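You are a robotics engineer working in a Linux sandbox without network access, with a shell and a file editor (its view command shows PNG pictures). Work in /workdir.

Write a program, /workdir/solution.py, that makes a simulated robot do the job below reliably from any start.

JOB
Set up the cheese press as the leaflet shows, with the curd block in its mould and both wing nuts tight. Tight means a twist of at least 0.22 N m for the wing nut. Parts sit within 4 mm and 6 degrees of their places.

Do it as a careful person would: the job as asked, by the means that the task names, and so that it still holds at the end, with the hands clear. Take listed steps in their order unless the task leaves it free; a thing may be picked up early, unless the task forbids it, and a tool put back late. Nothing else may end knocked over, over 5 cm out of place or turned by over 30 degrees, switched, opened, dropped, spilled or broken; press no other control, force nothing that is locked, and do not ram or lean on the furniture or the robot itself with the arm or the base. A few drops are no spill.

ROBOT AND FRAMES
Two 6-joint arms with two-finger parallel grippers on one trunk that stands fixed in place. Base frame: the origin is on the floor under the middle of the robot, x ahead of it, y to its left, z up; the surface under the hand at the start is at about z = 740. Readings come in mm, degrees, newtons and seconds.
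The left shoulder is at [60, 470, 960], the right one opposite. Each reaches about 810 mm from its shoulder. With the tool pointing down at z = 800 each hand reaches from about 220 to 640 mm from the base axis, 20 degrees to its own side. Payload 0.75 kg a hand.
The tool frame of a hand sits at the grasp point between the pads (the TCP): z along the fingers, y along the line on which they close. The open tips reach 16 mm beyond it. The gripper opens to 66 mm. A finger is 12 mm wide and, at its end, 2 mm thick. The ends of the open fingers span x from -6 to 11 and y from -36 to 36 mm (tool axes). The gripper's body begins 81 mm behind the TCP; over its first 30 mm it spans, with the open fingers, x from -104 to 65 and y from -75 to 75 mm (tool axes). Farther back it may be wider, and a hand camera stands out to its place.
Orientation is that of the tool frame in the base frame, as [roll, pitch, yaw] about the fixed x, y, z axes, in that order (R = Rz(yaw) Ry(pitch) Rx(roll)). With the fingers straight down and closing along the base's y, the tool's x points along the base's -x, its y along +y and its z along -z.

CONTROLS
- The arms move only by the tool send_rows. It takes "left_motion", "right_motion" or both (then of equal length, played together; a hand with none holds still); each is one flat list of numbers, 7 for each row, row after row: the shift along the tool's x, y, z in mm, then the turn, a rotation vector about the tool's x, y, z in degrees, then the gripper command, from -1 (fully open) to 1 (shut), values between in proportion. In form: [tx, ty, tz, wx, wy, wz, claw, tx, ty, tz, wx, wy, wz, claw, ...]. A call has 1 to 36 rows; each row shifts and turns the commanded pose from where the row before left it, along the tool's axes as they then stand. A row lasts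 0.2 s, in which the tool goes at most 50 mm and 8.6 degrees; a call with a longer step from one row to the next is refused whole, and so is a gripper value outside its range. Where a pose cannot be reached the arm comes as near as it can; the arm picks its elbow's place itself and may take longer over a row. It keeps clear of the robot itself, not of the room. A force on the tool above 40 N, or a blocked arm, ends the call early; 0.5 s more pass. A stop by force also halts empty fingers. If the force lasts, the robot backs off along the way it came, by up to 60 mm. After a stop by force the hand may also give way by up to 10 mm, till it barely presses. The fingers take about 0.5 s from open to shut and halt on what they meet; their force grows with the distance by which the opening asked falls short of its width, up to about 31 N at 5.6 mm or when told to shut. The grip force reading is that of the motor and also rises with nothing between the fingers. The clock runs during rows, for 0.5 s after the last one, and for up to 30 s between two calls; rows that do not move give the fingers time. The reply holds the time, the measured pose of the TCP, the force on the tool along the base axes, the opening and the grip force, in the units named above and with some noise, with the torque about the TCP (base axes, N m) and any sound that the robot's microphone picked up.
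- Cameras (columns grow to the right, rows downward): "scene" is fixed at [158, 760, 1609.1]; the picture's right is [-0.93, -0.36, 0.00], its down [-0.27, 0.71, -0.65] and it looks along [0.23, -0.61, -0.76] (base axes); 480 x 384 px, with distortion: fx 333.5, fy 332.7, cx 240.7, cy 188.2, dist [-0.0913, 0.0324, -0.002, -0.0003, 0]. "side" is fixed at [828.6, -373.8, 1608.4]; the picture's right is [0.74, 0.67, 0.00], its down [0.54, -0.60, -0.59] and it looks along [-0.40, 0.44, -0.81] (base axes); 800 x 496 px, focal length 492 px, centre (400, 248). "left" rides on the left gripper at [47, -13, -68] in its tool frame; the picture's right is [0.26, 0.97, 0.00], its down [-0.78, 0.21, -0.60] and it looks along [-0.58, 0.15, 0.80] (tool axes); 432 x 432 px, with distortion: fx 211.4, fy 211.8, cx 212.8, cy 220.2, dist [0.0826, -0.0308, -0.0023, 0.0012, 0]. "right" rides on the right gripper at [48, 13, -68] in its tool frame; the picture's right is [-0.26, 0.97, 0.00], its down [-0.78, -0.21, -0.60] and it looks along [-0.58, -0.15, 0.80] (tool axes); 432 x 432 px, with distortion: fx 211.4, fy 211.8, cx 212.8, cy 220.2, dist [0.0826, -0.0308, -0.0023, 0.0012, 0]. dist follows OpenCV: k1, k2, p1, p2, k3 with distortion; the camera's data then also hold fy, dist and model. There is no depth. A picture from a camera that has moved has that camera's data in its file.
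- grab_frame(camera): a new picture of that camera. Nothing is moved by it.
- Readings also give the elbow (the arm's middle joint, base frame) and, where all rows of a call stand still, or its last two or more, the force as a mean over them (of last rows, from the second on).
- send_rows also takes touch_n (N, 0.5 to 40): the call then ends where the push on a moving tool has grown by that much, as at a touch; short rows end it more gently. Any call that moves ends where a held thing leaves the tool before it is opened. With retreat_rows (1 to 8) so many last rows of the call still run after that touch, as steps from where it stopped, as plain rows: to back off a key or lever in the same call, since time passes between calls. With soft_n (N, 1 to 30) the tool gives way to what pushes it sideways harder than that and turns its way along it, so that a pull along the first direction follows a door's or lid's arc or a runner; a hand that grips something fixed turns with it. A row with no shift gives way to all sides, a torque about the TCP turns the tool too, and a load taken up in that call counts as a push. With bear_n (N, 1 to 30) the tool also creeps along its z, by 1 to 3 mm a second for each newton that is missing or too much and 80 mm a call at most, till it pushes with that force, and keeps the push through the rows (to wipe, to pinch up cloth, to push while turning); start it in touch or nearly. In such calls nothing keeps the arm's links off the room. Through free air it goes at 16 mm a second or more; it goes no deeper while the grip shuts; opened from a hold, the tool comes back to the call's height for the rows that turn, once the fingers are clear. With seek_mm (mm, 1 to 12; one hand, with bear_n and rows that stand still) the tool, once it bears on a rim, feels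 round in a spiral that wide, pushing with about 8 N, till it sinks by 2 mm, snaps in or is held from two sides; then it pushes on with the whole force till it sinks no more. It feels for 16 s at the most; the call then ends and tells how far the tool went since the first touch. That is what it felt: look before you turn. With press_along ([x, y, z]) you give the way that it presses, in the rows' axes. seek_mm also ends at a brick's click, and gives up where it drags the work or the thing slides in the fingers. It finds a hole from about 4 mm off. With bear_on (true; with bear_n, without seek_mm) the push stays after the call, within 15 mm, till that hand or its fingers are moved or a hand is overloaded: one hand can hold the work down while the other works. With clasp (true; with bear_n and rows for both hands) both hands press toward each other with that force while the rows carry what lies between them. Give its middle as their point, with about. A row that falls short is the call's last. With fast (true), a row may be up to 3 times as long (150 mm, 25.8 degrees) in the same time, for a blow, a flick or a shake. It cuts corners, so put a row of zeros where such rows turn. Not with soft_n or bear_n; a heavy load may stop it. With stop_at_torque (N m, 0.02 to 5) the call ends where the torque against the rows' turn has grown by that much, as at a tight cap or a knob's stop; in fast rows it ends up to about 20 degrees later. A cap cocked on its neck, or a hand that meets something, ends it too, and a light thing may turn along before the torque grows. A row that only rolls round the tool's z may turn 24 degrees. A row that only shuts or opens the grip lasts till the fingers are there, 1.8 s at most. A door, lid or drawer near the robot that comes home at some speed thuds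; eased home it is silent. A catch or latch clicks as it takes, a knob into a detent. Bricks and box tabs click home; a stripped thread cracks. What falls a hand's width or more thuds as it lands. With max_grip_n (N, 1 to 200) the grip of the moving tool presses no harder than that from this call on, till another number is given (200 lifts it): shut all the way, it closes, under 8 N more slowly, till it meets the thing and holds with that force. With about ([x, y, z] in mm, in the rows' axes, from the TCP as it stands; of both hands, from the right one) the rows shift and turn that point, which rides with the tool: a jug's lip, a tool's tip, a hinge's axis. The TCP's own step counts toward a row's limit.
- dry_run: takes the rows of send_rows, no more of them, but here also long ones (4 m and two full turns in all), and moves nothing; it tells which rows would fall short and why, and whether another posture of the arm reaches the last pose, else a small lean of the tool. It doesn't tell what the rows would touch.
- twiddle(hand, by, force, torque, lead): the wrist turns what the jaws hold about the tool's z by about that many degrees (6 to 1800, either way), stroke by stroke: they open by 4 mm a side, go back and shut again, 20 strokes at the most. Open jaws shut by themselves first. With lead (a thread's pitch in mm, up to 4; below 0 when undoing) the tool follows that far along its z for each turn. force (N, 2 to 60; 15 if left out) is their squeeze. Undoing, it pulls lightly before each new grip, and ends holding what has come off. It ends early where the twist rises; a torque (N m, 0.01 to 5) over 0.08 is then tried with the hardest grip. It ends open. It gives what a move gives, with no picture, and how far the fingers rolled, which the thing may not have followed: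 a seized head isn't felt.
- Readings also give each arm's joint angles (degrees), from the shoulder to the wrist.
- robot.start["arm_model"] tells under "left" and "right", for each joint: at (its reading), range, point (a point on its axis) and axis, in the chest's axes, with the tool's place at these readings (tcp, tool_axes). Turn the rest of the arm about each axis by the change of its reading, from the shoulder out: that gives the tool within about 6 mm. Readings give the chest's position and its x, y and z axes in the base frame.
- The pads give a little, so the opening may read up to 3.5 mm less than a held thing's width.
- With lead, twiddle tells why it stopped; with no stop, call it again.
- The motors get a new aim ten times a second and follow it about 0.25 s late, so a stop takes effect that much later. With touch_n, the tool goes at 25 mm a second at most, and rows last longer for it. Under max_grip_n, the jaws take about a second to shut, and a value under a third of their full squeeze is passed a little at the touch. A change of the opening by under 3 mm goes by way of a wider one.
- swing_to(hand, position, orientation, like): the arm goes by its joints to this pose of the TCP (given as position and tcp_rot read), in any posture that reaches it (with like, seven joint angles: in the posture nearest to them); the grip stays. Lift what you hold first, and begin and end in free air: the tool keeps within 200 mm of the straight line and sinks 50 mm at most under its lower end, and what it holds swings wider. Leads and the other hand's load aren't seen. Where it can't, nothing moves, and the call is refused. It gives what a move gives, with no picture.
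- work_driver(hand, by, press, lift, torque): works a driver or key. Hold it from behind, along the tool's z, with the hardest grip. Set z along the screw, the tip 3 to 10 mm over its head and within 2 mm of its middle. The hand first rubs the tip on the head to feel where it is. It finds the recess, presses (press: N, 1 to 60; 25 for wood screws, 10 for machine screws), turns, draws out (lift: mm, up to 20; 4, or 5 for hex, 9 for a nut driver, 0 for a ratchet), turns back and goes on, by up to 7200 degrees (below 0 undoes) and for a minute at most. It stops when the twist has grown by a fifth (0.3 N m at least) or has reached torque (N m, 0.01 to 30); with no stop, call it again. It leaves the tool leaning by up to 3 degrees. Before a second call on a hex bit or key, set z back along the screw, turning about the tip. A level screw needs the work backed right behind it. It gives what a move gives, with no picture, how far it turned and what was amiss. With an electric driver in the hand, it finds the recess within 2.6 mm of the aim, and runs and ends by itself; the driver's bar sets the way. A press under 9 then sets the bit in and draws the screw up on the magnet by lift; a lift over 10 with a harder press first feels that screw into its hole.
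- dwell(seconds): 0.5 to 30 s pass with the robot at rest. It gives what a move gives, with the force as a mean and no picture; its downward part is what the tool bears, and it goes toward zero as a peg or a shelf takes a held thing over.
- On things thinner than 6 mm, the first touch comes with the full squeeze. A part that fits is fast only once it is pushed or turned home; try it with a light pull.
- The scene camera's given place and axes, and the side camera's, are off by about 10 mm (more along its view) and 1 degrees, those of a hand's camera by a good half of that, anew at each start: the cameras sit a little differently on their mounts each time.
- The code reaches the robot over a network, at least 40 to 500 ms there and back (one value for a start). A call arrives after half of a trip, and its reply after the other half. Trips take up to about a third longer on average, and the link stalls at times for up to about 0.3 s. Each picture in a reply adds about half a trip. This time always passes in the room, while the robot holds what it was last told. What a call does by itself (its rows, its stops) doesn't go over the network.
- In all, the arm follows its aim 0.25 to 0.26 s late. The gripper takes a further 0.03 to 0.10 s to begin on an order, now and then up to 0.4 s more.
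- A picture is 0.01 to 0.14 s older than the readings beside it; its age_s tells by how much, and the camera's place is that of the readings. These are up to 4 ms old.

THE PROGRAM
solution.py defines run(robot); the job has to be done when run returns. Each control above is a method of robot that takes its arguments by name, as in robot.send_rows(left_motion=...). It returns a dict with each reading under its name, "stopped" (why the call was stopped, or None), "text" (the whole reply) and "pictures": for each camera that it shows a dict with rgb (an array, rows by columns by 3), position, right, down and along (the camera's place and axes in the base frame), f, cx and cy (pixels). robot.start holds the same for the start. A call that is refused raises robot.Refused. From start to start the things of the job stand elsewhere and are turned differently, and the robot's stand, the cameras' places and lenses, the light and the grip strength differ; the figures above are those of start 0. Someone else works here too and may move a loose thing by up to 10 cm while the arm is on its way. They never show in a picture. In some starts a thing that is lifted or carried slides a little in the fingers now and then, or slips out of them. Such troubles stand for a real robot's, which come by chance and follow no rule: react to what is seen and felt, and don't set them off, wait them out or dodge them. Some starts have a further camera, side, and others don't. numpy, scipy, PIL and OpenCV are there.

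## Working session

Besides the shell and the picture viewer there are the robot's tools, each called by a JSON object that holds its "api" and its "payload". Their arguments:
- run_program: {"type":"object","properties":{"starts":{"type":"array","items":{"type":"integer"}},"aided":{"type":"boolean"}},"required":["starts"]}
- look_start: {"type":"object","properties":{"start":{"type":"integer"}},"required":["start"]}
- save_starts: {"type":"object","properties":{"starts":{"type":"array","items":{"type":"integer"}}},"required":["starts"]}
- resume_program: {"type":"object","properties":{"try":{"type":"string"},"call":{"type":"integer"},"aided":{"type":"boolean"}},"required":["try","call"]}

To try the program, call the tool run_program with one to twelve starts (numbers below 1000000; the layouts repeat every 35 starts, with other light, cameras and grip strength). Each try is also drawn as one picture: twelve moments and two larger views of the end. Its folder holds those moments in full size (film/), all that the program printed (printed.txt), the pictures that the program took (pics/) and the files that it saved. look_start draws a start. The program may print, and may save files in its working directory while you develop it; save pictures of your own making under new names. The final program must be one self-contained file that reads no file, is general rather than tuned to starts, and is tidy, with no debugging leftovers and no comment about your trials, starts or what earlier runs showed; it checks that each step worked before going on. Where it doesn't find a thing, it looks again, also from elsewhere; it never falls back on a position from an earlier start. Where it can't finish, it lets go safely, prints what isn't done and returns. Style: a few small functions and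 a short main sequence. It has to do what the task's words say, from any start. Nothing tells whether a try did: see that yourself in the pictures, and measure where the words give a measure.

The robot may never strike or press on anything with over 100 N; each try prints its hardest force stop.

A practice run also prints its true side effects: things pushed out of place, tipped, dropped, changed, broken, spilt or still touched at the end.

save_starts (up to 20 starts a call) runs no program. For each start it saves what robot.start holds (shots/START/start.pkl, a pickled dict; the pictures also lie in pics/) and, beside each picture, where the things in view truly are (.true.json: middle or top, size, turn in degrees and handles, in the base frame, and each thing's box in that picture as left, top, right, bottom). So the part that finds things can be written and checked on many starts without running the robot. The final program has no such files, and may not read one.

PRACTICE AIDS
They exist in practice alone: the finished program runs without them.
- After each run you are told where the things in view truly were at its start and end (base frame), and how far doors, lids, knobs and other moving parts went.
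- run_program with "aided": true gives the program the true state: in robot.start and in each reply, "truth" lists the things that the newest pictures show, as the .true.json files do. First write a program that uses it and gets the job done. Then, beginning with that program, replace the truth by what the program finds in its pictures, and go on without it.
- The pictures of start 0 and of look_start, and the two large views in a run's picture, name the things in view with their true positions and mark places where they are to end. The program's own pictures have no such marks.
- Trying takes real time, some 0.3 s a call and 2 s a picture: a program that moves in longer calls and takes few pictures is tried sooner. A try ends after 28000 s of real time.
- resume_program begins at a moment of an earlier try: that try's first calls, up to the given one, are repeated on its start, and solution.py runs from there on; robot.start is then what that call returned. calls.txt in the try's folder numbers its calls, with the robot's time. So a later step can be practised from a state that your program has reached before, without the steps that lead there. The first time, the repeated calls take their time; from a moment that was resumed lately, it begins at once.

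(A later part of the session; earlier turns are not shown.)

```bash
cd /workdir; cat src/c_view.py src/e_scene.py; cat dev/x_common.py dev/x_drop.py dev/build.sh dev/mm.sh
```

```text
# ---------------------------------------------------------------- pictures

def camera_pose(picture):
    axes = np.c_[picture["right"], picture["down"], picture["along"]]
    return frame(picture["position"], Rotation.from_matrix(axes).as_matrix())


def sample(image, pixels):
    return cv2.remap(image, pixels.astype(np.float32), None, cv2.INTER_LINEAR, borderMode=cv2.BORDER_REPLICATE)


class View:
    """A hand camera's picture. `pose` is where the camera truly was; `blind` covers the fingers and the rim."""

    def __init__(self, picture):
        self.rgb = picture["rgb"]
        self.pose = np.eye(4)
        self.focal = np.array([picture["f"], picture.get("fy", picture["f"])])
        self.centre = np.array([picture["cx"], picture["cy"]])
        self.dist = np.array(picture.get("dist", np.zeros(5)), float)
        self.smooth = cv2.GaussianBlur(self.rgb.astype(np.float32), (0, 0), 0.7)
        red, green, blue = (self.smooth / 130).transpose(2, 0, 1)
        self.features = np.dstack([(red + green + blue) * 0.23, (red - green) * 2.5, (red + green - 2 * blue) * 0.75])
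        self.blind = np.zeros(red.shape, np.float32)
        self.tints = None

    def rays(self, pixels):
        matrix = np.r_[np.c_[np.diag(self.focal), self.centre], [[0, 0, 1]]]
        ideal = cv2.undistortPoints(np.array(pixels, float).reshape(-1, 1, 2), matrix, self.dist)[:, 0]
        return np.c_[ideal, np.ones(len(ideal))] @ self.pose[:3, :3].T

    def ground(self, pixels, z):
        rays = self.rays(pixels)
        return self.pose[:3, 3] + rays * (z - self.pose[2, 3]) / np.minimum(rays[:, 2:], -0.05)

    def project(self, points):
        local = apply(inv(self.pose), points)
        x, y = [local[..., i] / np.maximum(local[..., 2], 1) for i in (0, 1)]
        k1, k2, p1, p2, k3 = self.dist
        r = np.minimum(x * x + y * y, 3)
        gain = 1 + r * (k1 + r * (k2 + r * k3))
        return np.stack([x * gain + 2 * p1 * x * y + p2 * (r + 2 * x * x),
                         y * gain + 2 * p2 * x * y + p1 * (r + 2 * y * y)], -1) * self.focal + self.centre

    def cover(self, shape, pose):
        """Marks what the shape hides, and the picture's rim, as blind."""
        rows, columns = self.blind.shape
        grid = np.mgrid[:rows:2, :columns:2][::-1].reshape(2, -1).T + 0.5
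        eye = self.pose[:3, 3]
        hidden = shape.hides(apply(inv(pose), eye + 300 * self.rays(grid)), apply(inv(pose), eye), 1.0)
        self.blind = cv2.resize(hidden.reshape(-1, (columns + 1) // 2).astype(np.float32), (columns, rows))
        self.blind[:2] = self.blind[-2:] = self.blind[:, :2] = self.blind[:, -2:] = 1

    def outline(self, shape, pose, others=()):
        """Visible edge points of a shape, their pixels and normals, and the share of the outline that they make up."""
        eye = self.pose[:3, 3]
        index = shape.outline(apply(inv(pose), eye))
        points = apply(pose, shape.points[index])
        pixels = self.project(points)
        along = self.project(points + 0.1 * shape.tangents[index] @ pose[:3, :3].T) - pixels
        normals = along[:, ::-1] * (1, -1) / (norm(along, axis=1, keepdims=True) + 1e-9)
        seen = sample(self.blind, np.r_[pixels, [self.centre]][None])[0, :-1] < 0.1
        for other, place in others:
            seen &= ~other.hides(apply(inv(place), points), apply(inv(place), eye), 0.3)
        return shape.points[index[seen]], pixels[seen], normals[seen], seen.sum() / max(len(seen), 1)

    def edges(self, pixels, normals, span):
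        """Offset and weight of the likeliest edge along each normal."""
        offsets = np.arange(-span - 1, span + 1.01, 0.5)
        line = pixels[:, None] + offsets[:, None] * normals[:, None]
        colours = cv2.remap(self.features, line.astype(np.float32), None, cv2.INTER_CUBIC, borderMode=cv2.BORDER_REPLICATE)
        slope = norm(colours[:, 2:] - colours[:, :-2], axis=2)
        before, here, after, offsets = slope[:, :-2], slope[:, 1:-1], slope[:, 2:], offsets[2:-2]
        peaks = (here >= after) & (here > before) & (sample(self.blind, line)[:, 2:-2] < 0.1)
        score = peaks * np.sqrt(here) * np.exp(-(offsets / span) ** 2)
        best = np.arange(len(score)), score.argmax(1)
        a, b, c = before[best], here[best], after[best]
        fine = 0.25 * np.clip((a - c) / np.minimum(a - 2 * b + c, -1e-6), -1, 1)
        return offsets[best[1]] + fine, np.clip(b / 0.12, 0, 1) ** 2 * peaks[best]

    def fit(self, shape, pose, spread, others=(), prior=None, spans=(6, 4, 3, 2, 2)):
        """Pulls a pose onto the picture's edges, within `spread` (mm and degrees, own axes) of the prior."""
        prior = pose if prior is None else prior
        stiffness = np.diag(np.array(spread, float) ** -2)
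        for span in spans:
            points, pixels, normals, share = self.outline(shape, pose, others)
            if len(points) < 12:
                return Sighting(pose, 0.0, 0.0, stiffness * 0)
            offsets, weights = self.edges(pixels, normals, span)
            goals = pixels + offsets[:, None] * normals
            nudged = np.array([points] + [apply(twist(step), points) for step in np.eye(6) * 0.01])
            for _ in range(3):
                errors = ((goals - self.project(apply(pose, nudged))) * normals).sum(2)
                slopes = (errors[0] - errors[1:]) * 100
                weighted = slopes * weights / (1 + (4 * errors[0] / span) ** 2) / (span / 2) ** 2
                information = weighted @ slopes.T
                pull = weighted @ errors[0] - stiffness @ untwist(inv(prior) @ pose)
                pose = pose @ twist(np.linalg.solve(information + stiffness, pull))
        return Sighting(pose, np.mean(weights * (abs(errors[0]) < 1)), share, information)

    def mask(self, kind):
        """Where the picture has the colours of this kind of part, judged against the table's colour."""
        if self.tints is None:
            red, green, blue = np.log(self.smooth + 8).transpose(2, 0, 1)
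            tints = np.array([red - green, green - blue, green])
            table = (abs(tints[0] - 0.07) < 0.1) & (abs(tints[1] - 0.45) < 0.2) & (self.blind == 0)
            self.tints = tints - np.median(tints[:, table | ~table.any()], axis=1)[:, None, None]
        hits = np.any([colour(*self.tints) for colour in COLOURS[kind]], axis=0)
        return (hits & (self.blind == 0)).astype(np.uint8)

    def silhouette(self, shape, pose):
        image = np.zeros(self.blind.shape, np.uint8)
        for solid in shape.solids:
            pixels = np.clip(self.project(apply(pose, solid)), -2000, 2000)
            cv2.fillConvexPoly(image, cv2.convexHull((pixels * 4).round().astype(np.int32)), 1, shift=2)
        return image

    def agreement(self, kind, pose, others=()):
        """The share of the part's silhouette that has its colour, less the share just around it."""
        clear, mask = self.blind == 0, self.mask(kind)
        inside = self.silhouette(SHAPES[kind], pose)
        around = cv2.dilate(inside, np.ones((9, 9))) > cv2.dilate(inside, np.ones((3, 3)))
        for other, place in others:
            clear &= (self.silhouette(other, place) == 0) | (inside & mask > 0)
        inside = cv2.erode(inside, np.ones((2, 2))) > 0
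        return mask[inside & clear].sum() / ((inside & clear).sum() + 1) - mask[around & clear].sum() / ((around & clear).sum() + 1)

    def guesses(self, kind, z, taken, count):
        """Level poses at which the part best fills a patch of its colour, away from the `taken` pixels."""
        shape, mask = SHAPES[kind], self.mask(kind)
        grain = max(shape.radius / 20, 1.5)
        scale = self.focal[0] / (self.pose[2, 3] - z)
        pitch = max(round(grain * scale * 0.8), 2)
        patches = np.zeros_like(mask)
        for contour in cv2.findContours(mask & ~taken, cv2.RETR_EXTERNAL, cv2.CHAIN_APPROX_SIMPLE)[0]:
            if 0.03 < cv2.contourArea(contour) / (shape.radius * scale) ** 2 < (12 if shape.radius < 40 else np.inf):
                cv2.fillConvexPoly(patches, cv2.convexHull(contour), 1)
        seeds = np.argwhere(patches[::pitch, ::pitch])[:, ::-1] * pitch
        usable = np.flatnonzero(shape.points[:, 2] < (32.1 if kind == "base" else np.inf))
        usable = usable[abs(shape.points[usable, :2]).max(1) > (73 if kind == "base" else 0)]
        index = usable[np.linspace(0, len(usable) - 1, 60).astype(int)]
        spots = self.ground(np.r_[seeds, [self.centre]], z + shape.points[index, 2].mean())[:-1] * (1, 1, 0) + (0, 0, z)
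        spots = spots[(spots[:, 0] > 200) & (spots[:, 0] < 860) & (abs(spots[:, 1]) < 650)][:20000]
        if not len(spots):
            return []
        outward = shape.left[index] + shape.right[index]
        outward *= grain / (norm(outward, axis=1, keepdims=True) + 1e-9)
        probes = np.r_[shape.points[index] - 0.5 * outward, shape.points[index] + 1.5 * outward]
        signs = cv2.GaussianBlur((2.0 * mask - 1).astype(np.float32) * (1 - self.blind), (0, 0), pitch * 0.5)
        yaws = {"sleeve": [0], "leaflet": range(-120, -59, 4)}.get(kind, range(0, 180, 9))
        scores = np.array([sample(signs, self.project(spots[:, None] + apply(turn("z", yaw), probes)))
                           @ np.repeat([1 / 60, -0.6 / 60], 60) for yaw in yaws])
        poses = []
        while len(poses) < count and scores.max() > 0.2:
            i, j = np.unravel_index(scores.argmax(), scores.shape)
            poses.append(shift(*spots[j]) @ turn("z", yaws[i]))
            scores[:, norm(spots - spots[j], axis=1) < max(shape.radius / 3, 18)] = 0
        return poses


def red(a, b, light):
    return a > 0.35


def blue(a, b, light):
    return (a < -0.17) & (b < -0.48)


def brass(a, b, light):
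    return (b + 1.5 * a > 0.3) & (b > 0.08)


def wood(a, b, light):
    return (a - 0.15 * b > 0.07) & (a < 0.35) & (abs(b) < 0.22)


def white(a, b, light):
    return (b < -0.17) & (abs(a + 0.05) < 0.12) & (light > -0.55)


def grey(a, b, light):
    return (b + 0.3 * light < -0.3) & (abs(a + 0.05) < 0.15) & (light < -0.35)


COLOURS = {"leaflet": [white], "base": [wood, white], "bar": [red], "board": [wood], "mould": [white],
           "curd": [white], "grid": [blue], "block": [wood], "nut": [brass], "sleeve": [grey]}
Sighting = namedtuple("Sighting", "pose quality share information")


def find_mount(picture, nominal, width):
    """The camera's true pose in the tool frame, from where the open fingers show."""
    view, tips = View(picture), Shape(fingers(width), step=1.5)
    view.pose, eye = nominal, nominal[:3, 3]
    points, pixels, normals, _ = view.outline(tips, np.eye(4))
    outward = [~tips.hides(eye + 300 * view.rays(pixels + side * normals), eye, 0) for side in (2, -2)]
    rim = (outward[0] ^ outward[1]) & (points[:, 2] > -24)
    points, normals = points[rim], (normals * np.where(outward[0], 2, -2)[:, None])[rim]
    moves = np.mgrid[-14:15, -14:15, -18:19:2].reshape(3, -1).T @ nominal[:3, :3].T
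    light = cv2.GaussianBlur(np.log(view.smooth.max(2) + 20), (0, 0), 2)
    pixels = view.project(points + moves[:, None])
    move = moves[(sample(light, pixels + normals) - sample(light, pixels - normals)).mean(1).argmax()]
    tips.keep(np.isin(tips.points, points).all(1))
    return inv(view.fit(tips, shift(*move), (5, 5, 5, 0.1, 0.1, 0.1)).pose) @ nominal

# ---------------------------------------------------------------- finding the parts

LEVEL, ROUGH, TILTED = (10, 10, 1.5, 0.7, 0.7, 6), (15, 15, 15, 4, 4, 6), (10, 10, 8, 10, 10, 6)
SCATTER = np.random.default_rng(0).normal(size=(48, 6)) * np.resize((1, 1, 0.4), (48, 1))


class Part:
    def __init__(self, kind, pose):
        self.kind, self.shape, self.pose = kind, SHAPES[kind], pose
        self.seat = self.hold = None
        self.sightings, self.failed, self.doubtful, self.missed = [], [], False, np.zeros(2)

    @property
    def spot(self):
        return self.pose[:2, 3]

    @property
    def upset(self):
        return tilt(self.pose[:, 2]) > 25


def solids(parts, but=None):
    return [(part.shape, part.pose) for part in parts if part is not but]


def gap(shape, pose, others):
    """The least distance from a shape to the others; below zero where they overlap."""
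    least = 99.0
    for other, place in others:
        if norm(pose[:3, 3] - place[:3, 3]) < shape.radius + other.radius + 50:
            relative = inv(place) @ pose
            least = min(least, other.distances(apply(relative, shape.probes)).min(),
                        shape.distances(apply(inv(relative), other.probes)).min())
    return least


def sight(view, kind, pose, spread, others, prior=None):
    """Fits a part in a view, and scores the fit by its edges and colour."""
    shape = SHAPES[kind]
    spans = (8, 6, 4, 3, 2, 2) if shape.radius > 40 else (4, 3, 2, 2)
    found = view.fit(shape, pose, spread, others, prior, spans)
    return found._replace(quality=found.quality * view.agreement(kind, found.pose, others))


def search(view, kind, pose, spread, others):
    """The best of several fits that start round about the pose."""
    best = sight(view, kind, pose, spread, others)
    for step in SCATTER[:12 if kind == "base" else None] * np.minimum(spread, SHAPES[kind].radius / 5 * np.repeat((1, 9), 3)):
        if best.quality > 0.5 + 0.15 * (kind != "base"):
            break
        best = max(best, sight(view, kind, best.pose @ twist(step), spread, others, pose), key=lambda found: found.quality)
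    return best


def find(views, kind, known, count=1, spread=LEVEL):
    """The `count` best supported parts of a kind that lie on the table, clear of the known ones."""
    others, seen = solids(known), []
    spread = np.maximum(spread, TILTED) if kind == "curd" else spread
    for view in views:
        taken = np.zeros(view.blind.shape, np.uint8)
        for part in known:
            taken |= cv2.dilate(view.silhouette(part.shape, part.pose), np.ones((3, 3)))
        in_front = [(part.shape, part.pose) for part in known if part.kind in ("base", "mould", "curd")]
        for guess in view.guesses(kind, TABLE + 6 * (kind == "curd"), taken, count + 2):
            found = sight(view, kind, guess, spread, in_front)
            if found.quality > 0.27 and found.share > 0.2 and (taken & view.mask(kind) == 0).any():
                seen.append((view, found))
    parts = []
    while seen and len(parts) < count:
        weights = np.array([(s.quality - 0.15) * s.share for _, s in seen])
        spots = np.array([s.pose[:2, 3] for _, s in seen])
        distances = norm(spots[:, None] - spots, axis=2)
        near = distances < 12 + 3 * spread[2] * (kind != "curd") + SHAPES[kind].radius / 15
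        best = (near @ weights + weights).argmax()
        part = Part(kind, seen[best][1].pose)
        closest = {seen[i][0]: seen[i][1] for i in np.argsort(weights) if near[best, i]}
        if gap(part.shape, part.pose, others + solids(parts)) > -10 and not behind_leaflet(part.pose, known):
            part.sightings = [(view, inv(view.pose) @ s.pose, s.information) for view, s in closest.items() if s.share > 0.4 or kind == "leaflet"]
< truncated lines 284-306 >
...ew, local, information in part.sightings:
                arm = view.arm
                poses = [arm.true_pose(view.joints + nudge) @ arm.mount @ local for nudge in np.eye(7, 6, -1) * 0.01]
                half_turn = turn("z", 0 if poses[0][:3, 0] @ part.pose[:3, 0] > 0 else 180)
                errors = np.array([untwist(inv(pose) @ part.pose @ half_turn) for pose in poses])
                slopes = np.zeros((6, size))
                slopes[:, np.arange(6) + 6 * arms.index(arm)] = (errors[1:] - errors[0]).T * 100
                slopes[:, own] = np.kron(np.eye(2), half_turn[:3, :3])
                weight = inv(2 * inv(information + 1e-4 * np.eye(6)) + np.diag(np.repeat((0.7, 0.25), 3) ** 2))
                weight /= 1 + errors[0] @ weight @ errors[0] / tolerance ** 2
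                matrix += slopes.T @ weight @ slopes
                pull -= slopes.T @ weight @ errors[0]
        steps = np.linalg.solve(matrix, pull).reshape(-1, 6)
        for arm, step in zip(arms, steps):
            arm.offset += step
        for part, step in zip(parts, steps[len(arms):]):
            part.pose = part.pose @ twist(step)


# ---- dev helpers
import sys,pickle,os,time,functools,traceback
np.set_printoptions(suppress=True,linewidth=200,precision=1)
CALL_CAP=1300
def desc(T): return '(%.0f,%.0f,%.0f|%.0f t%.0f)'%(*T[:3,3],heading(T[:,0]),np.degrees(np.arccos(min(1,abs(T[2,2])))))
def vec(v): return '['+' '.join('%.1f'%x for x in v)+']'
_log=open('trace.txt','w',buffering=1); _d=[0]; _calls=[0]; _pics=[]
def log(*a): print('%4d'%_calls[0],' '*_d[0],*a,file=_log)
def fmt(x):
    if isinstance(x,Part): return x.kind+desc(x.pose)
    if isinstance(x,Arm): return x.side[0].upper()
    if isinstance(x,Carry): return f'{x.arm.side[0].upper()}{np.degrees(np.arccos(min(1,-x.hold[2,2]))):.0f} c{x.cost:.1f} ->'+desc(x.goal)
    if isinstance(x,Tow): return f'{x.arm.side[0].upper()} c{x.cost:.1f} ->'+desc(x.track[-1])
    if isinstance(x,np.ndarray): return desc(x) if x.shape==(4,4) else vec(x)
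    if isinstance(x,(View,list,tuple,dict)): return ''
    return getattr(x,'__name__',None) or str(x)
def traced(cls,name,quiet=False):
    f=getattr(cls,name)
    @functools.wraps(f)
    def g(self,*a,**k):
        if name=='persist': save(self,'state_%d.pkl'%_calls[0])
        log(name,*[fmt(x) for x in a if not quiet]); _d[0]+=1
        try: r=f(self,*a,**k)
        except Exception as e:
            if not hasattr(e,'seen'): e.seen=1; log('!!',type(e).__name__,str(e)[:150],'' if isinstance(e,(Mishap,Stuck)) else traceback.format_exc())
            raise
        finally: _d[0]-=1
        if r is False: log(name,'FAILED')
        if name=='relocate': log(' at',fmt(a[0]),vec(apply(a[0].pose,a[0].shape.middle)),{(tuple(t['centre']),t['yaw'],t['tilt']) for v in _pics[-3:] for k,t in v.truth if k==a[0].kind})
        if name=='survey': log(*[fmt(p) for p in self.parts],*[vec(a.offset) for a in self.arms])
        return r
    setattr(cls,name,g)
_hunt=hunt
def hunt(views,part,known,*a):
    F=_hunt(views,part,known,*a)
    with open('hunts.seq','ab') as f: pickle.dump(dict(kind=part.kind,views=[v.n for v in views],known=[(o.kind,o.pose,o.seat is not None) for o in known],args=a,found=F[:3]),f)
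    log('hunt',[v.n for v in views],*['%.2f'%s+desc(p) for s,p in F[:3]])
    for v in views: v.items=[(part.kind,F[0][1])]
    return F
for n in ('persist','survey','relocate','pick','tow','push','withdraw','stand_up'):
    if hasattr(Bench,n): traced(Bench,n)
for n in ('put_down','insert','start_thread','straddle','tighten'): traced(Bench,n,True)
def _wrap(cls,name,after):
    f=getattr(cls,name)
    def g(self,*a,**k):
        r=f(self,*a,**k); after(self,r,*a,**k); return r
    setattr(cls,name,g)
def _read(self,r,reply):
    if reply is not self.robot.start: _calls[0]+=1
    if _calls[0]>CALL_CAP: log('CAP'); raise SystemExit
    self.reply=reply
    if 'sound' in reply and reply['sound'] or 'icrophone' in reply['text']: log('SOUND',reply.get('sound'),reply['text'][-200:])
    if self.stopped: log('STOP',self.side,(reply['stopped'] or [l for l in reply['text'].split('\n') if 'out of reach' in l][0])[:150])
_wrap(Arm,'read',_read)
_KIND={'press base':'base','drain grid':'grid','cheese mould':'mould','curd block':'curd','press block':'block','cross bar':'bar','spacer sleeve':'sleeve','wing nut':'nut','curd board':'board','leaflet':'leaflet'}
_MID=dict(base=87.5,grid=6,mould=25,curd=20,block=20,bar=9,sleeve=10,nut=12,board=6,leaflet=130)
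class _Spy:
    def __init__(s,r): s.r=r; s.reply={}
    def grab_frame(s,**k): s.reply=s.r.grab_frame(**k); return s.reply
_look0=Arm.look
def _look(self):
    r=self.robot; self.robot=s=_Spy(r)
    try: v=_look0(self)
    finally: self.robot=r
    _calls[0]+=1; v.n=_calls[0]; v.items=[]; v.truth=[(_KIND.get(t['name']),t) for t in s.reply.get('truth',[])]; _pics.append(v)
    while len(_pics)>7: _store(_pics.pop(0))
    return v
Arm.look=_look
def true_rel(view,kind,pose,base):
    T=[t for k,t in view.truth if k==kind]; B=[t for k,t in view.truth if k=='base']
    if not T or not B: return ''
    mid=apply(pose,(0,0,_MID[kind])); t=min(T,key=lambda t:norm(t['centre']-mid)); b=B[0]
    yaw=min((b['yaw']+d for d in(0,180)),key=lambda y:abs((y-heading(base[:,0])+180)%360-180))
    tr=apply(inv(flat(*b['centre'][:2],yaw)),t['centre']); be=apply(inv(base),mid)
    return 'true'+vec(tr-(0,0,_MID[kind]))+' y%d t%d'%((t['yaw']-yaw+90)%180-90,t['tilt'])+' err'+vec(be-tr)
def spy(name,label):
    f=getattr(Bench,name)
    def g(self,view,part,*a,**k):
        p=part.pose; q=[]; global sight; s0=sight
        def s1(*a,**k): r=s0(*a,**k); q.append((a[1],r)); return r
        sight=s1
        try: r=f(self,view,part,*a,**k)
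        finally:
            sight=s0; b=max((s for k,s in q if k==part.kind),key=lambda s:s.quality)
            if name=='is_seated': p=self.base.pose@a[0]
            H=[h for h in self.parts if h.hold is not None]
            x=true_rel(view,part.kind,b.pose,self.base.pose) if name=='is_seated' else true_rel(view,H[0].kind,H[0].pose,self.base.pose) if H and part.kind=='base' else ''
            log(label,part.kind,vec(untwist(inv(p)@b.pose)),'q%.2f sh%.2f'%(b.quality,b.share),x); view.items.append((part.kind,b.pose))
        if r is not None and not r: log('MISS',[(t['centre'],t['yaw'],t['tilt']) for k,t in view.truth if k==part.kind])
        return r
    setattr(Bench,name,g)
spy('refit','see'); spy('is_seated','CHECK'); spy('sight_nut','NUT')
_inspect=Bench.inspect
def inspect(self,arm,part):
    h=part.hold; q=[]; f0=View.fit
    def f1(*a,**k): r=f0(*a,**k); q.append(r); return r
    View.fit=f1
    try: return _inspect(self,arm,part)
    finally:
        View.fit=f0; log('held',vec(untwist(h@inv(part.hold))),'w',arm.width,'q%.2f'%max([s.quality for s in q if s.pose is part.pose]+[0]),true_rel(_pics[-1],part.kind,part.pose,self.base.pose)); _pics[-1].items.append((part.kind,part.pose))
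Bench.inspect=inspect
def F(a): return vec(a.reply[a.side+'_wrist_force'])
def _trim(self,r,pose,tolerance):
    if tolerance<.55 or norm((self.pose-pose)[:2,3])>tolerance: log('trimmed',vec(self.pose[:3,3]-pose[:3,3]))
_wrap(Arm,'trim',_trim)
_wrap(Arm,'align',lambda self,r: log('aligned',self.aligned,vec(self.goal-self.joints),vec(self.sag)))
_wrap(Arm,'sink',lambda self,r,pose: log('sunk',vec(self.pose[:3,3]-pose[:3,3]),'F',F(self)))
def st(a): return 'j6 %.1f '%a.joints[5]+vec(a.pose[:3,3])+' F'+F(a)+' M%.2f lag %.1f w%.1f'%(a.torque[2],(a.aim-a.joints)[5],a.width)
_wrap(Bench,'advance',lambda self,r,nut,*b,**k: log('roll %.0f'%nut.turned,st(nut.arm)))
def _fol(self,r,poses,free=True,**k):
    f=sys._getframe(2).f_code.co_name; g=sys._getframe(3).f_code.co_name
    if f in('tighten','wriggle','start_thread') or g=='start_thread' and f=='move': log(' ',f[:5],st(self))
_wrap(Arm,'follow',_fol)
def _store(v):
    if hasattr(v,'rgb'):
        with open('views.seq','ab') as f: pickle.dump(dict(n=v.n,rgb=v.rgb,f=v.focal[0],fy=v.focal[1],cx=v.centre[0],cy=v.centre[1],dist=v.dist,pose=v.pose,blind=v.blind>.1,items=v.items,truth=v.truth,side=v.arm.side,joints=v.joints),f)
def dump():
    while _pics: _store(_pics.pop(0))
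def save(b,name):
    pickle.dump(([{k:v for k,v in vars(a).items() if k not in('robot','reply')} for a in b.arms],[{k:(b.arms.index(v) if k=='arm' else v) for k,v in vars(p).items() if k not in('shape','sightings')} for p in b.parts],b.arms.index(b.busy)),open(name,'wb'))
def restore(robot,name):
    A,P,i=pickle.load(open(name,'rb')); b=Bench.__new__(Bench); b.robot=robot; b.arms=[]; b.parts=[]
    for d in A: a=Arm.__new__(Arm); vars(a).update(d); a.robot=robot; a.read(robot.start); b.arms.append(a)
    for d in P:
        q=Part(d['kind'],d['pose']); vars(q).update(d); b.parts.append(q)
        if 'arm' in d: q.arm=b.arms[d['arm']]
    b.busy=b.arms[i]; return b
_run=run
def run(robot):
    try: _run(robot)
    except SystemExit: print('call cap')
    finally: log('cpu %.0f'%time.process_time()); dump()

# ---- dev: injected drops
_plan=dict(left=None); _rng=[None]; _count={}; _events=[]
TRUTH_GUIDED=False; DROP_P=(1,0,0)
class Dropper:
    def __init__(s,r): s.r=r; s.start=r.start; s.Refused=r.Refused
    def __getattr__(s,n): return getattr(s.r,n)
    def send_rows(s,**k):
        h='left' if 'left_motion' in k else 'right'; R=np.reshape(k[h+'_motion'],(-1,7)).copy()
        if _plan['left'] is not None and R[0,6]>.99:
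            if _plan.get('frac') is not None: _plan['left']=int(_plan.pop('frac')*len(R))
            if _plan['left']<len(R):
                i=_plan['left']; _plan['left']=None; R=R[:i+2]; R[i:,6]=max(1-2*(_plan['w']+8)/66,-1)
                if len(R)-i<2: R=np.r_[R,[[0,0,0,0,0,0,R[-1,6]]]]
                s.r.send_rows(**{h+'_motion':R.ravel().tolist()}); r=s.r.send_rows(**{h+'_motion':[0,0,0,0,0,0,R[-1,6]]}); _calls[0]+=1
                return dict(r,stopped='injected slip',**{h+'_grip_width':0.0})
            _plan['left']-=len(R)
        return s.r.send_rows(**k)
_insert=Bench.insert
def insert(self,arm,part,seat):
    n=_count[id(part)]=_count.get(id(part),-1)+1; g=_rng[0]
    if g.random()<DROP_P[min(n,2)]*dict(grid=.3,mould=.3,curd=.5,block=.6,bar=.5).get(part.kind,1):
        _plan.update(w=arm.width,left=0,frac=None)
        if g.random()<.8: _plan['frac']=g.random()**.5*.999
        else:
            _plan['left']=None; c=self.carry
            def carry(*a): del self.carry; c(*a); _plan['left']=0
            self.carry=carry
    try: return _insert(self,arm,part,seat)
    finally: _plan['left']=None; vars(self).pop('carry',None)
Bench.insert=insert
def true_item(self,part,views):
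    T=[t for v in views[::-1] for k,t in v.truth if k==part.kind and not any(o is not part and o.kind==k and norm(apply(o.pose,(0,0,_MID[k]))-t['centre'])<14 for o in self.parts)]
    return T[0] if T else None
def true_pose(self,part,views,t):
    others=solids(self.parts,part); out=[]
    B=[t for v in views for k,t in v.truth if k=='base']; c=np.array(t['centre'],float)
    if B: c[:2]+=(self.base.spot-B[0]['centre'][:2])*(norm(c[:2]-self.base.spot)<200)
    if t['tilt']<3 or t['tilt']>177: Rs=[turn('z',t['yaw'])@turn('x',t['tilt'])]
    elif part.kind=='sleeve': Rs=[turn('z',f)@turn('y',t['tilt']) for f in range(0,360,15)]
    else:
        Rs=[]
        for f in range(0,360,15):
            Rs+=[R for R in [min((turn('z',f)@turn('y',t['tilt'])@turn('z',p) for p in range(0,180,3)),key=lambda R:abs((heading(R[:,0])-t['yaw']+90)%180-90)+20*abs(R[2,0]))]]
        if 60<t['tilt']<130: Rs+=[turn('z',t['yaw']+d)@turn('x',t['tilt']) for d in(0,180)]
    for R in Rs:
        p0=pose=shift(*c)@R@shift(z=-_MID[part.kind]); q=[]
        for v in list(views[-3:])*2:
            s=v.fit(part.shape,pose,(1.5,1.5,1.5,3,3,3),others,None,(4,2,2)); pose=s.pose; q.append(s.quality+.5*v.agreement(part.kind,pose,others))
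        out.append((np.mean(q[-3:])-norm(untwist(inv(p0)@pose))/60,pose))
    q,pose=max(out,key=lambda o:o[0])
    if t['tilt']<2: pose=flat(*pose[:2,3],heading(pose[:,0]),c[2]-_MID[part.kind])
    return q,pose
_relocate=Bench.relocate
def relocate(self,part):
    if part.kind not in FITS or not self.loose('base') or not self.is_stationed(40): return _relocate(self,part)
    part.events=getattr(part,'events',0)+1
    if part.events>7: raise Stuck('too many')
    p0=part.pose; spot=part.spot.copy(); views=[self.peer(spot,s) for s in(0,40,-40)]; wide=3
    t=true_item(self,part,views)
    for s in LATTICE:
        if t: break
        views.append(self.peer(s)); t=true_item(self,part,views)
    if not t: raise Stuck('lost')
    c=np.array(t['centre'][:2])
    if norm(c-spot)>130: views+=[self.peer(c,s) for s in(0,35)]
    if norm(c-self.base.spot)<170:
        other=[a for a in self.arms if a is not self.nearer(c)][0]; self.nearer=lambda s:other
        views.append(self.peer(c)); del self.nearer
    wide=len(views); part.pose=flat(*c,0,t['centre'][2]-_MID[part.kind]); c=c+_rng[0].normal(size=2)*5
    views+=[self.stoop(c,s) for s in(0,50,-50)]; t=true_item(self,part,views)
    q,part.pose=true_pose(self,part,views,t)
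    _events.append(dict(kind=part.kind,start=p0,views=[v.n for v in views],wide=wide,truth=t,pose=part.pose,known=[(o.kind,o.pose,o.seat is not None) for o in self.parts if o is not part]))
    pickle.dump(_events,open('events.pkl','wb'))
    log('EVENT',len(_events)-1,part.kind,'from',desc(p0),'true',t['centre'],t['yaw'],'t',t['tilt'],'fit',desc(part.pose),'q%.2f'%q,'rel',vec(apply(inv(self.base.pose),t['centre'])))
    for v in views: v.items.append((part.kind,part.pose))
if TRUTH_GUIDED: Bench.relocate=relocate
def _run(robot):
    _rng[0]=np.random.default_rng(int(robot.start['pictures']['scene']['rgb'].sum()))
    bench=Bench(Dropper(robot))
    for s in (bench.survey,bench.uncover_grid,bench.fetch_base): bench.persist(s)
    for a in [(k,) for k in("grid","mould","curd","block","bar")]+[('sleeve',-1),('sleeve',1),('nut',-1),('nut',1)]:
        try: bench.persist(bench.install,*a)
        except Exception as e:
            print('skip',a,repr(e))
            for p in bench.parts: p.doubtful=False
    bench.withdraw()
#!/bin/bash
# build.sh [extra files...] -> solution.py
cd /workdir; cat src/a_geometry.py src/b_shapes.py src/c_view.py src/d_arm.py src/e_scene.py src/e_hunt.py src/f_plan.py src/g_work.py "$@" > solution.py; python3 -c "import ast;ast.parse(open('solution.py').read())"
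#!/bin/bash
# mm.sh starts... : mock on two cores, compact output
cd /workdir; a=(); b=(); i=0; for s in "$@"; do if ((i++%2)); then b+=($s); else a+=($s); fi; done
timeout 570 python3 dev/mock1.py ${a[@]} > /tmp/m0.txt 2>&1 & : > /tmp/m1.txt; [ -n "$b" ] && timeout 570 python3 dev/mock1.py ${b[@]} > /tmp/m1.txt 2>&1; wait
cat /tmp/m0.txt /tmp/m1.txt | uniq | sed 's/The press is set up./ok/; s/Not done.*//; s/Trying again/T/' | paste -sd' ' | sed 's/} /}\n/g; s/\.0//g' | tr -s ' ' | sort -n | cut -c1-170
```

```bash
cd /workdir; ls runs | tail -8; grep -n "STOP" runs/036_*/trace.txt | grep -v injected | cut -c1-220 | head; awk '$1>=212 && $1<=226' runs/036_start92/trace.txt | cut -c1-200
```

```text
035_start82
035_start89
036_start83
036_start86
036_start87
036_start88
036_start91
036_start92
runs/036_start86/trace.txt:305: 758   STOP right stopped in row 10 (right hand): the force on the tool passed its limit at 66 N (the readings are from after the stop); the commanded pose is now the m
runs/036_start88/trace.txt:155: 359   STOP right right hand out of reach, approached as far as the arm can: row 8 (row 8: joint 6 at its end (1 is at the shoulder); short by 6.0 mm and 4.0 degrees)
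runs/036_start92/trace.txt:68: 221    STOP left stopped in row 4 (left hand): the force on the tool passed its limit at 57 N (the readings are from after the stop); the commanded pose is now the mea
 214   see base [0.5 0.4 1.8 -0.0 -0.1 -0.1] q0.59 sh0.45 
 214   CHECK grid [-0.9 0.6 -1.9 -0.6 0.0 -0.1] q0.89 sh0.71 true[0.8 -0.6 35.0] y0 t0 err[0.0 -0.1 -1.9]
 214  persist install mould
 216   see base [-0.8 0.5 -2.0 -0.0 0.2 0.1] q0.65 sh0.53 
 216   pick mould(314,265,740|98 t0) L10 c0.3 ->(341,-45,787|-54 t1)
 218    see mould [-0.2 2.3 -1.0 0.0 0.1 0.3] q0.71 sh0.83 
 221    STOP left stopped in row 4 (left hand): the force on the tool passed its limit at 57 N (the readings are from after the stop); the commanded pose is now the mea
 221    !! Mishap the arm was held up 
 221   relocate mould(311,265,739|98 t0)
 223    aligned True [-0.2 1.0 -0.1 -0.4 -0.1 0.2] [0.3 -1.1 -0.2 0.2 0.1 0.2]
```

```bash
cd /workdir; grep -n "persist install nut" runs/036_start83/trace.txt | head; n=$(grep -n "persist install nut" runs/036_start83/trace.txt | head -1 | cut -d: -f1); tail -n +$n runs/036_start83/trace.txt | grep -v "trimmed\|aligned" | cut -c1-190 | head -70; ls runs/036_start83
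```

```text
208: 508  persist install nut -1
256: 644  persist install nut 1
 508  persist install nut -1
 508   pick nut(629,52,740|77 t0) L45 c34.2 ->(510,-10,740|1 t0)
 511    see nut [-0.7 0.7 -0.2 -0.2 -0.2 2.6] q0.67 sh1.00 
 517    sunk [0.7 1.5 -0.1] F [-3.8 3.3 2.7]
 519   put_down
 530    sunk [4.0 -1.4 2.4] F [-1.1 0.4 4.2]
 534    see nut [0.3 -1.1 -0.3 -0.5 -0.0 -0.3] q0.67 sh1.00 
 534   pick nut(515,-13,740|1 t1) R30 c4.8 ->(450,-220,740|78 t0)
 537    see nut [1.0 -2.1 -0.5 0.4 0.4 -0.3] q0.66 sh1.00 
 544    sunk [-0.4 -1.4 0.9] F [-3.6 -5.2 2.2]
 546   put_down
 555    sunk [3.8 1.4 2.8] F [-4.0 -3.1 9.6]
 559    see nut [0.1 -0.8 0.1 -0.4 -0.1 0.4] q0.65 sh0.87 
 561   see base [-0.8 1.4 2.6 -0.2 0.4 -0.1] q0.65 sh0.48 
 561   pick nut(455,-219,740|78 t0) R0 c0.3 ->(393,-118,902|-168 t1)
 564    see nut [-0.4 -1.0 -0.3 -0.7 -0.2 0.1] q0.42 sh1.00 
 568    sunk [-1.6 0.0 -0.6] F [-1.1 -0.7 1.3]
 570   insert
 572    STOP right injected slip
 572    !! Mishap the part has left the fingers 
 574   relocate nut(437,-178,740|-1 t0)
 582    hunt [578, 580, 582] 0.69(439,-180,740|170 t0) 0.69(439,-180,740|-10 t0) 0.68(439,-180,740|169 t0)
 588    hunt [578, 580, 582, 584, 586, 588] 0.81(439,-181,740|169 t0) 0.46(439,-181,739|169 t1) 0.36(446,-179,746|144 t45)
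 588    at nut(439,-181,740|169 t0) [439.1 -181.2 751.7] {((677.0, -204.0, 752.0), 119.0, 0), ((440.0, -181.0, 752.0), -11.0, 0)}
 588   pick nut(439,-181,740|169 t0) R10 c0.4 ->(450,-220,740|33 t0)
 590    see nut [0.0 -0.2 -0.2 -0.6 -0.1 0.1] q0.63 sh1.00 
 593    sunk [-0.7 1.2 0.3] F [0.1 -1.0 1.1]
 595   put_down
 608    sunk [1.6 -1.1 -0.1] F [-5.1 -3.1 16.2]
 612    see nut [3.4 -1.0 -0.4 -0.6 -0.1 0.3] q0.64 sh1.00 
 614   see base [-0.1 -0.1 0.1 0.0 -0.0 0.0] q0.65 sh0.48 
 614   pick nut(455,-220,740|33 t1) R0 c0.3 ->(392,-119,905|-168 t0)
 616    see nut [-0.6 -0.2 -0.4 0.0 0.4 -0.0] q0.65 sh1.00 
 620    sunk [0.2 0.3 -0.1] F [0.1 -0.3 1.9]
 622   insert
 625    held [-0.4 -0.2 1.6 0.3 0.6 0.1] w 16.8 q0.66 true[-85.8 3.3 217.0] y61 t0 err[0.3 -2.2 -0.0]
 625    see base [0.1 0.2 0.0 0.0 -0.0 -0.0] q0.56 sh0.35 true[-85.8 3.3 217.0] y61 t0 err[0.2 -2.4 -0.0]
 627    held [-0.1 0.0 -0.1 0.0 0.4 0.0] w 16.8 q0.67 true[-88.0 3.9 193.0] y60 t1 err[0.0 -2.3 -0.4]
 627    see base [-0.3 -0.3 0.1 0.0 0.1 0.0] q0.53 sh0.34 true[-88.0 3.9 193.0] y60 t1 err[0.1 -1.8 -0.6]
 630    sunk [0.9 -0.7 0.2] F [0.8 1.8 1.9]
 633    start_thread
 637     sunk [1.4 1.1 1.8] F [-1.4 -1.7 16.7]
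 639       start j6 164.7 [390.4 -123.1 924.9] F[-0.3 -2.0 5.6] M0.10 lag 0.8 w15.8
 640       move j6 164.6 [390.1 -123.3 925.0] F[1.9 1.9 -4.2] M-0.08 lag -0.1 w15.8
 641       move j6 164.6 [389.9 -123.3 925.1] F[-1.6 -2.3 -12.3] M-0.03 lag -0.1 w15.8
 642       move j6 164.6 [390.3 -123.3 924.8] F[0.7 -1.3 9.2] M-0.07 lag -0.1 w15.8
 644  persist install nut 1
 644   pick nut(677,-201,740|120 t0) R30 c9.5 ->(510,-310,740|20 t0)
 646    see nut [1.7 -2.4 -0.3 -0.1 0.2 -1.1] q0.65 sh1.00 
 651    sunk [0.9 -0.5 -0.6] F [-6.9 -3.0 0.8]
 653   put_down
 662    sunk [3.7 -0.2 2.8] F [-7.6 -1.9 9.3]
 666    see nut [1.4 -0.1 0.1 0.1 -0.0 -0.0] q0.59 sh1.00 
 668   see base [0.7 -0.2 -2.0 0.2 0.0 -0.0] q0.62 sh0.27 
 668   pick nut(515,-310,740|19 t0) R0 c0.3 ->(274,12,905|-168 t0)
 670    see nut [-0.1 -0.3 -0.7 -0.7 -0.2 -0.0] q0.67 sh1.00 
 675    sunk [-0.9 -2.3 0.1] F [0.4 0.0 1.2]
 678   insert
 680    STOP right injected slip
 680    !! Mishap the part has left the fingers 
 682   relocate nut(346,-25,740|160 t0)
 690    hunt [686, 688, 690] 0.73(478,24,749|177 t90) 0.73(477,24,749|174 t83) 0.38(475,34,740|1 t0)
 697    hunt [686, 688, 690, 693, 695, 697] 0.80(478,24,749|176 t90) 0.80(478,24,749|176 t90) 0.48(478,24,748|176 t89)
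 697    at nut(478,24,749|176 t90) [478.9 35.4 749.0] {((394.0, -119.0, 923.0), -95.0, 0), ((481.0, 34.0, 749.0), -4.0, 90)}
 697   push nut(478,24,749|176 t90)
 699    see nut [-0.6 1.6 0.5 0.3 0.6 0.1] q0.89 sh0.39 
 709    sunk [0.8 2.5 -0.7] F [-2.4 2.9 1.5]
 712   relocate nut(447,57,751|176 t90)
 718    hunt [714, 716, 718] 0.80(445,50,754|65 t60) 0.73(446,49,751|-118 t76) 0.16(454,53,749|175 t90)
 724    hunt [714, 716, 718, 720, 722, 724] 0.90(446,50,754|-115 t60) 0.74(447,50,751|-114 t76) 0.74(447,49,751|-116 t76)
calls.txt
film
film.png
hunts.seq
pics
printed.txt
solution.py
state_0.pkl
state_106.pkl
state_135.pkl
state_180.pkl
state_245.pkl
state_294.pkl
state_30.pkl
state_373.pkl
state_472.pkl
state_508.pkl
state_644.pkl
trace.txt
views.seq
```

```bash
cd /workdir; awk '$1>=724' runs/036_start83/trace.txt | grep -v "trimmed\|aligned" | cut -c1-190 | head -90; sed -n 218,223p runs/036_start92/calls.txt | cut -c1-400
```

```text
 724    hunt [714, 716, 718, 720, 722, 724] 0.90(446,50,754|-115 t60) 0.74(447,50,751|-114 t76) 0.74(447,49,751|-116 t76)
 724    at nut(446,50,754|-115 t60) [436.9 54.5 747.6] {((394.0, -119.0, 923.0), -95.0, 0), ((439.0, 53.0, 748.0), 65.0, 119)}
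 724   pick nut(446,50,754|-115 t60) L100 c15.4 ->(390,140,740|-45 t0)
 726    see nut [-0.0 0.8 -0.6 1.0 -0.3 2.5] q0.65 sh1.00 
 732    sunk [0.2 -2.8 4.0] F [-9.6 8.8 14.6]
 740   put_down
 750    sunk [1.8 -3.2 2.3] F [-8.5 4.7 16.0]
 755   relocate nut(392,137,740|-44 t0)
 761    hunt [757, 759, 761] 0.71(381,125,754|145 t60) 0.30(239,34,778|-120 t45) 0.26(374,120,740|148 t0)
 767    hunt [757, 759, 761, 763, 765, 767] 0.86(382,124,754|145 t60) 0.54(382,125,751|145 t66) 0.27(239,35,778|-120 t45)
 767    at nut(382,124,754|145 t60) [375.8 116.1 747.6] {((394.0, -119.0, 923.0), -95.0, 0), ((377.0, 116.0, 748.0), 145.0, 119)}
 767   pick nut(382,124,754|145 t60) L100 c14.8 ->(390,140,740|-45 t0)
 769    see nut [-1.0 -1.0 -1.6 2.1 0.1 -0.9] q0.70 sh1.00 
 774    sunk [1.3 -2.8 4.4] F [-8.8 7.0 16.1]
 782   put_down
 793    sunk [-1.4 -1.0 0.8] F [-6.5 2.6 6.9]
 798   relocate nut(388,139,740|-46 t0)
 804    hunt [800, 802, 804] 0.72(377,129,754|136 t60) 0.68(378,129,751|134 t76) 0.28(242,36,775|60 t45)
 810    hunt [800, 802, 804, 806, 808, 810] 0.83(377,128,754|136 t60) 0.70(378,128,751|134 t76) 0.48(378,129,750|136 t70)
 810    at nut(377,128,754|136 t60) [370.3 120.8 747.6] {((394.0, -119.0, 923.0), -95.0, 0), ((372.0, 120.0, 748.0), 136.0, 119)}
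 810   pick nut(377,128,754|136 t60) L100 c14.8 ->(390,140,740|-45 t0)
 812    see nut [-0.8 -0.7 -1.4 2.5 0.3 -0.6] q0.70 sh1.00 
 821    sunk [-1.3 0.3 4.6] F [-9.4 9.2 17.3]
 821    !! Mishap the fingers do not get round the nut 
 821   relocate nut(378,130,754|-43 t57)
 827    hunt [823, 825, 827] 0.75(377,129,754|137 t60) 0.62(378,129,751|-44 t76) 0.60(378,128,750|-45 t82)
 833    hunt [823, 825, 827, 829, 831, 833] 0.83(377,128,754|136 t60) 0.63(379,129,751|-44 t76) 0.63(378,129,750|-46 t82)
 833    at nut(377,128,754|136 t60) [370.4 120.6 747.6] {((394.0, -119.0, 923.0), -95.0, 0), ((372.0, 120.0, 748.0), 136.0, 119)}
 833   pick nut(377,128,754|136 t60) L100 c18.8 ->(390,140,740|-45 t0)
 835    see nut [-1.1 -1.1 -1.3 1.4 0.1 0.2] q0.68 sh1.00 
 840    sunk [0.6 -1.3 4.1] F [-11.1 9.8 21.4]
 843   put_down
 855    sunk [1.9 -4.0 0.9] F [-7.5 2.6 13.2]
 860   relocate nut(392,136,740|-45 t0)
 866    hunt [862, 864, 866] 0.73(386,126,754|135 t60) 0.29(248,43,779|60 t45) 0.23(231,24,771|-129 t30)
 872    hunt [862, 864, 866, 868, 870, 872] 0.82(386,125,754|134 t60) 0.45(387,126,750|135 t70) 0.26(236,32,777|61 t45)
 872    at nut(386,125,754|134 t60) [379.0 117.8 747.6] {((394.0, -119.0, 923.0), -95.0, 0), ((381.0, 117.0, 748.0), 135.0, 119)}
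 872   pick nut(386,125,754|134 t60) L100 c14.8 ->(390,140,740|-45 t0)
 874    see nut [-0.7 -1.1 -1.3 1.4 0.6 -2.4] q0.69 sh1.00 
 878    sunk [-1.5 -3.4 4.9] F [-7.5 5.0 17.8]
 878    !! Mishap the fingers do not get round the nut 
 878   relocate nut(387,127,753|-44 t58)
 884    hunt [880, 882, 884] 0.73(386,126,754|135 t60) 0.43(387,125,750|-45 t65) 0.29(238,33,777|60 t45)
 890    hunt [880, 882, 884, 886, 888, 890] 0.84(386,125,754|135 t60) 0.49(387,126,750|135 t70) 0.27(238,33,777|60 t45)
 890    at nut(386,125,754|135 t60) [379.2 118.0 747.6] {((394.0, -119.0, 923.0), -95.0, 0), ((381.0, 117.0, 748.0), 135.0, 119)}
 890   pick nut(386,125,754|135 t60) L100 c18.8 ->(390,140,740|-45 t0)
 892    see nut [-0.7 -0.3 -1.2 1.9 -0.1 0.1] q0.65 sh1.00 
 897    sunk [-0.4 -1.0 3.9] F [-8.5 9.3 17.2]
 900   put_down
 911    sunk [-0.4 -4.0 1.0] F [-5.4 2.1 11.9]
 916   relocate nut(389,136,740|-45 t0)
 922    hunt [918, 920, 922] 0.74(382,127,754|135 t60) 0.64(383,127,751|133 t76) 0.61(383,126,750|-48 t82)
 928    hunt [918, 920, 922, 924, 926, 928] 0.83(382,126,754|135 t60) 0.70(384,126,751|-48 t76) 0.63(384,127,751|135 t76)
 928    at nut(382,126,754|135 t60) [375.3 119.0 747.6] {((394.0, -119.0, 923.0), -95.0, 0), ((377.0, 119.0, 748.0), 135.0, 119)}
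 928   pick nut(382,126,754|135 t60) L100 c14.8 ->(390,140,740|-45 t0)
 930    see nut [-0.7 -1.4 -1.5 1.3 -0.0 0.3] q0.69 sh1.00 
 939    sunk [-1.1 -4.2 4.5] F [-8.2 6.4 24.0]
 949   put_down
 956    sunk [1.6 -0.2 -0.3] F [-3.6 1.5 1.4]
 960   relocate nut(392,140,740|-45 t0)
 966    hunt [962, 964, 966] 0.66(378,129,754|161 t60) 0.60(379,130,751|-21 t76) 0.52(379,130,751|-21 t76)
 972    hunt [962, 964, 966, 968, 970, 972] 0.80(379,128,754|161 t60) 0.68(380,129,751|-21 t76) 0.61(380,129,751|-19 t76)
 972    at nut(379,128,754|161 t60) [375.6 118.3 747.6] {((394.0, -119.0, 923.0), -95.0, 0), ((377.0, 118.0, 748.0), 161.0, 119)}
 972   pick nut(379,128,754|161 t60) L100 c14.8 ->(390,140,740|-45 t0)
 974    see nut [-1.0 -0.2 -1.6 0.7 -0.3 3.8] q0.68 sh1.00 
 979    sunk [0.9 -2.0 5.0] F [-7.1 7.8 15.8]
 979    !! Mishap the fingers do not get round the nut 
 979   relocate nut(378,130,754|-21 t59)
 985    hunt [981, 983, 985] 0.67(378,129,754|161 t60) 0.36(379,129,750|-20 t65) 0.29(373,121,740|163 t0)
 991    hunt [981, 983, 985, 987, 989, 991] 0.81(379,128,754|161 t60) 0.46(379,129,750|161 t69) 0.25(242,35,772|60 t45)
 991    at nut(379,128,754|161 t60) [375.3 118.3 747.6] {((394.0, -119.0, 923.0), -95.0, 0), ((377.0, 118.0, 748.0), 161.0, 119)}
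 991   pick nut(379,128,754|161 t60) L100 c18.8 ->(390,140,740|-45 t0)
 993    see nut [-0.7 -0.1 -1.5 1.0 -0.1 3.0] q0.70 sh1.00 
1001    sunk [1.0 0.5 4.5] F [-9.7 10.2 21.7]
1004   put_down
1014    sunk [2.8 -1.1 2.1] F [-6.7 2.4 12.7]
1019   relocate nut(393,139,740|-45 t0)
1025    hunt [1021, 1023, 1025] 0.71(385,128,754|151 t60) 0.29(377,121,740|154 t0) 0.18(235,38,771|59 t38)
1031    hunt [1021, 1023, 1025, 1027, 1029, 1031] 0.82(385,127,754|152 t60) 0.68(386,128,751|148 t76) 0.51(385,127,751|151 t65)
1031    at nut(385,127,754|152 t60) [380.2 117.8 747.6] {((394.0, -119.0, 923.0), -95.0, 0), ((382.0, 118.0, 748.0), 151.0, 119)}
1031   pick nut(385,127,754|152 t60) L100 c14.8 ->(390,140,740|-45 t0)
1033    see nut [-1.0 -0.4 -1.7 2.0 -0.3 1.4] q0.74 sh1.00 
1039    sunk [2.1 0.7 4.3] F [-4.0 3.9 18.1]
1045   put_down
1054    sunk [1.8 -2.5 2.5] F [-5.9 2.9 12.4]
1059   relocate nut(392,138,740|-45 t0)
1065    hunt [1061, 1063, 1065] 0.68(385,123,754|152 t60) 0.55(385,123,750|150 t82) 0.29(241,37,778|60 t45)
1071    hunt [1061, 1063, 1065, 1067, 1069, 1071] 0.81(385,122,754|152 t60) 0.66(386,123,751|149 t76) 0.50(386,123,750|152 t67)
1071    at nut(385,122,754|152 t60) [380.3 113.5 747.6] {((394.0, -119.0, 923.0), -95.0, 0), ((382.0, 113.0, 748.0), 151.0, 119)}
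1071   pick nut(385,122,754|152 t60) L100 c14.9 ->(390,140,740|-45 t0)
218 317.4 s grab_frame
219 318.2 s send_rows
220 319.0 s send_rows
221 320.5 s send_rows
222 322.2 s send_rows
223 323.0 s swing_to
```

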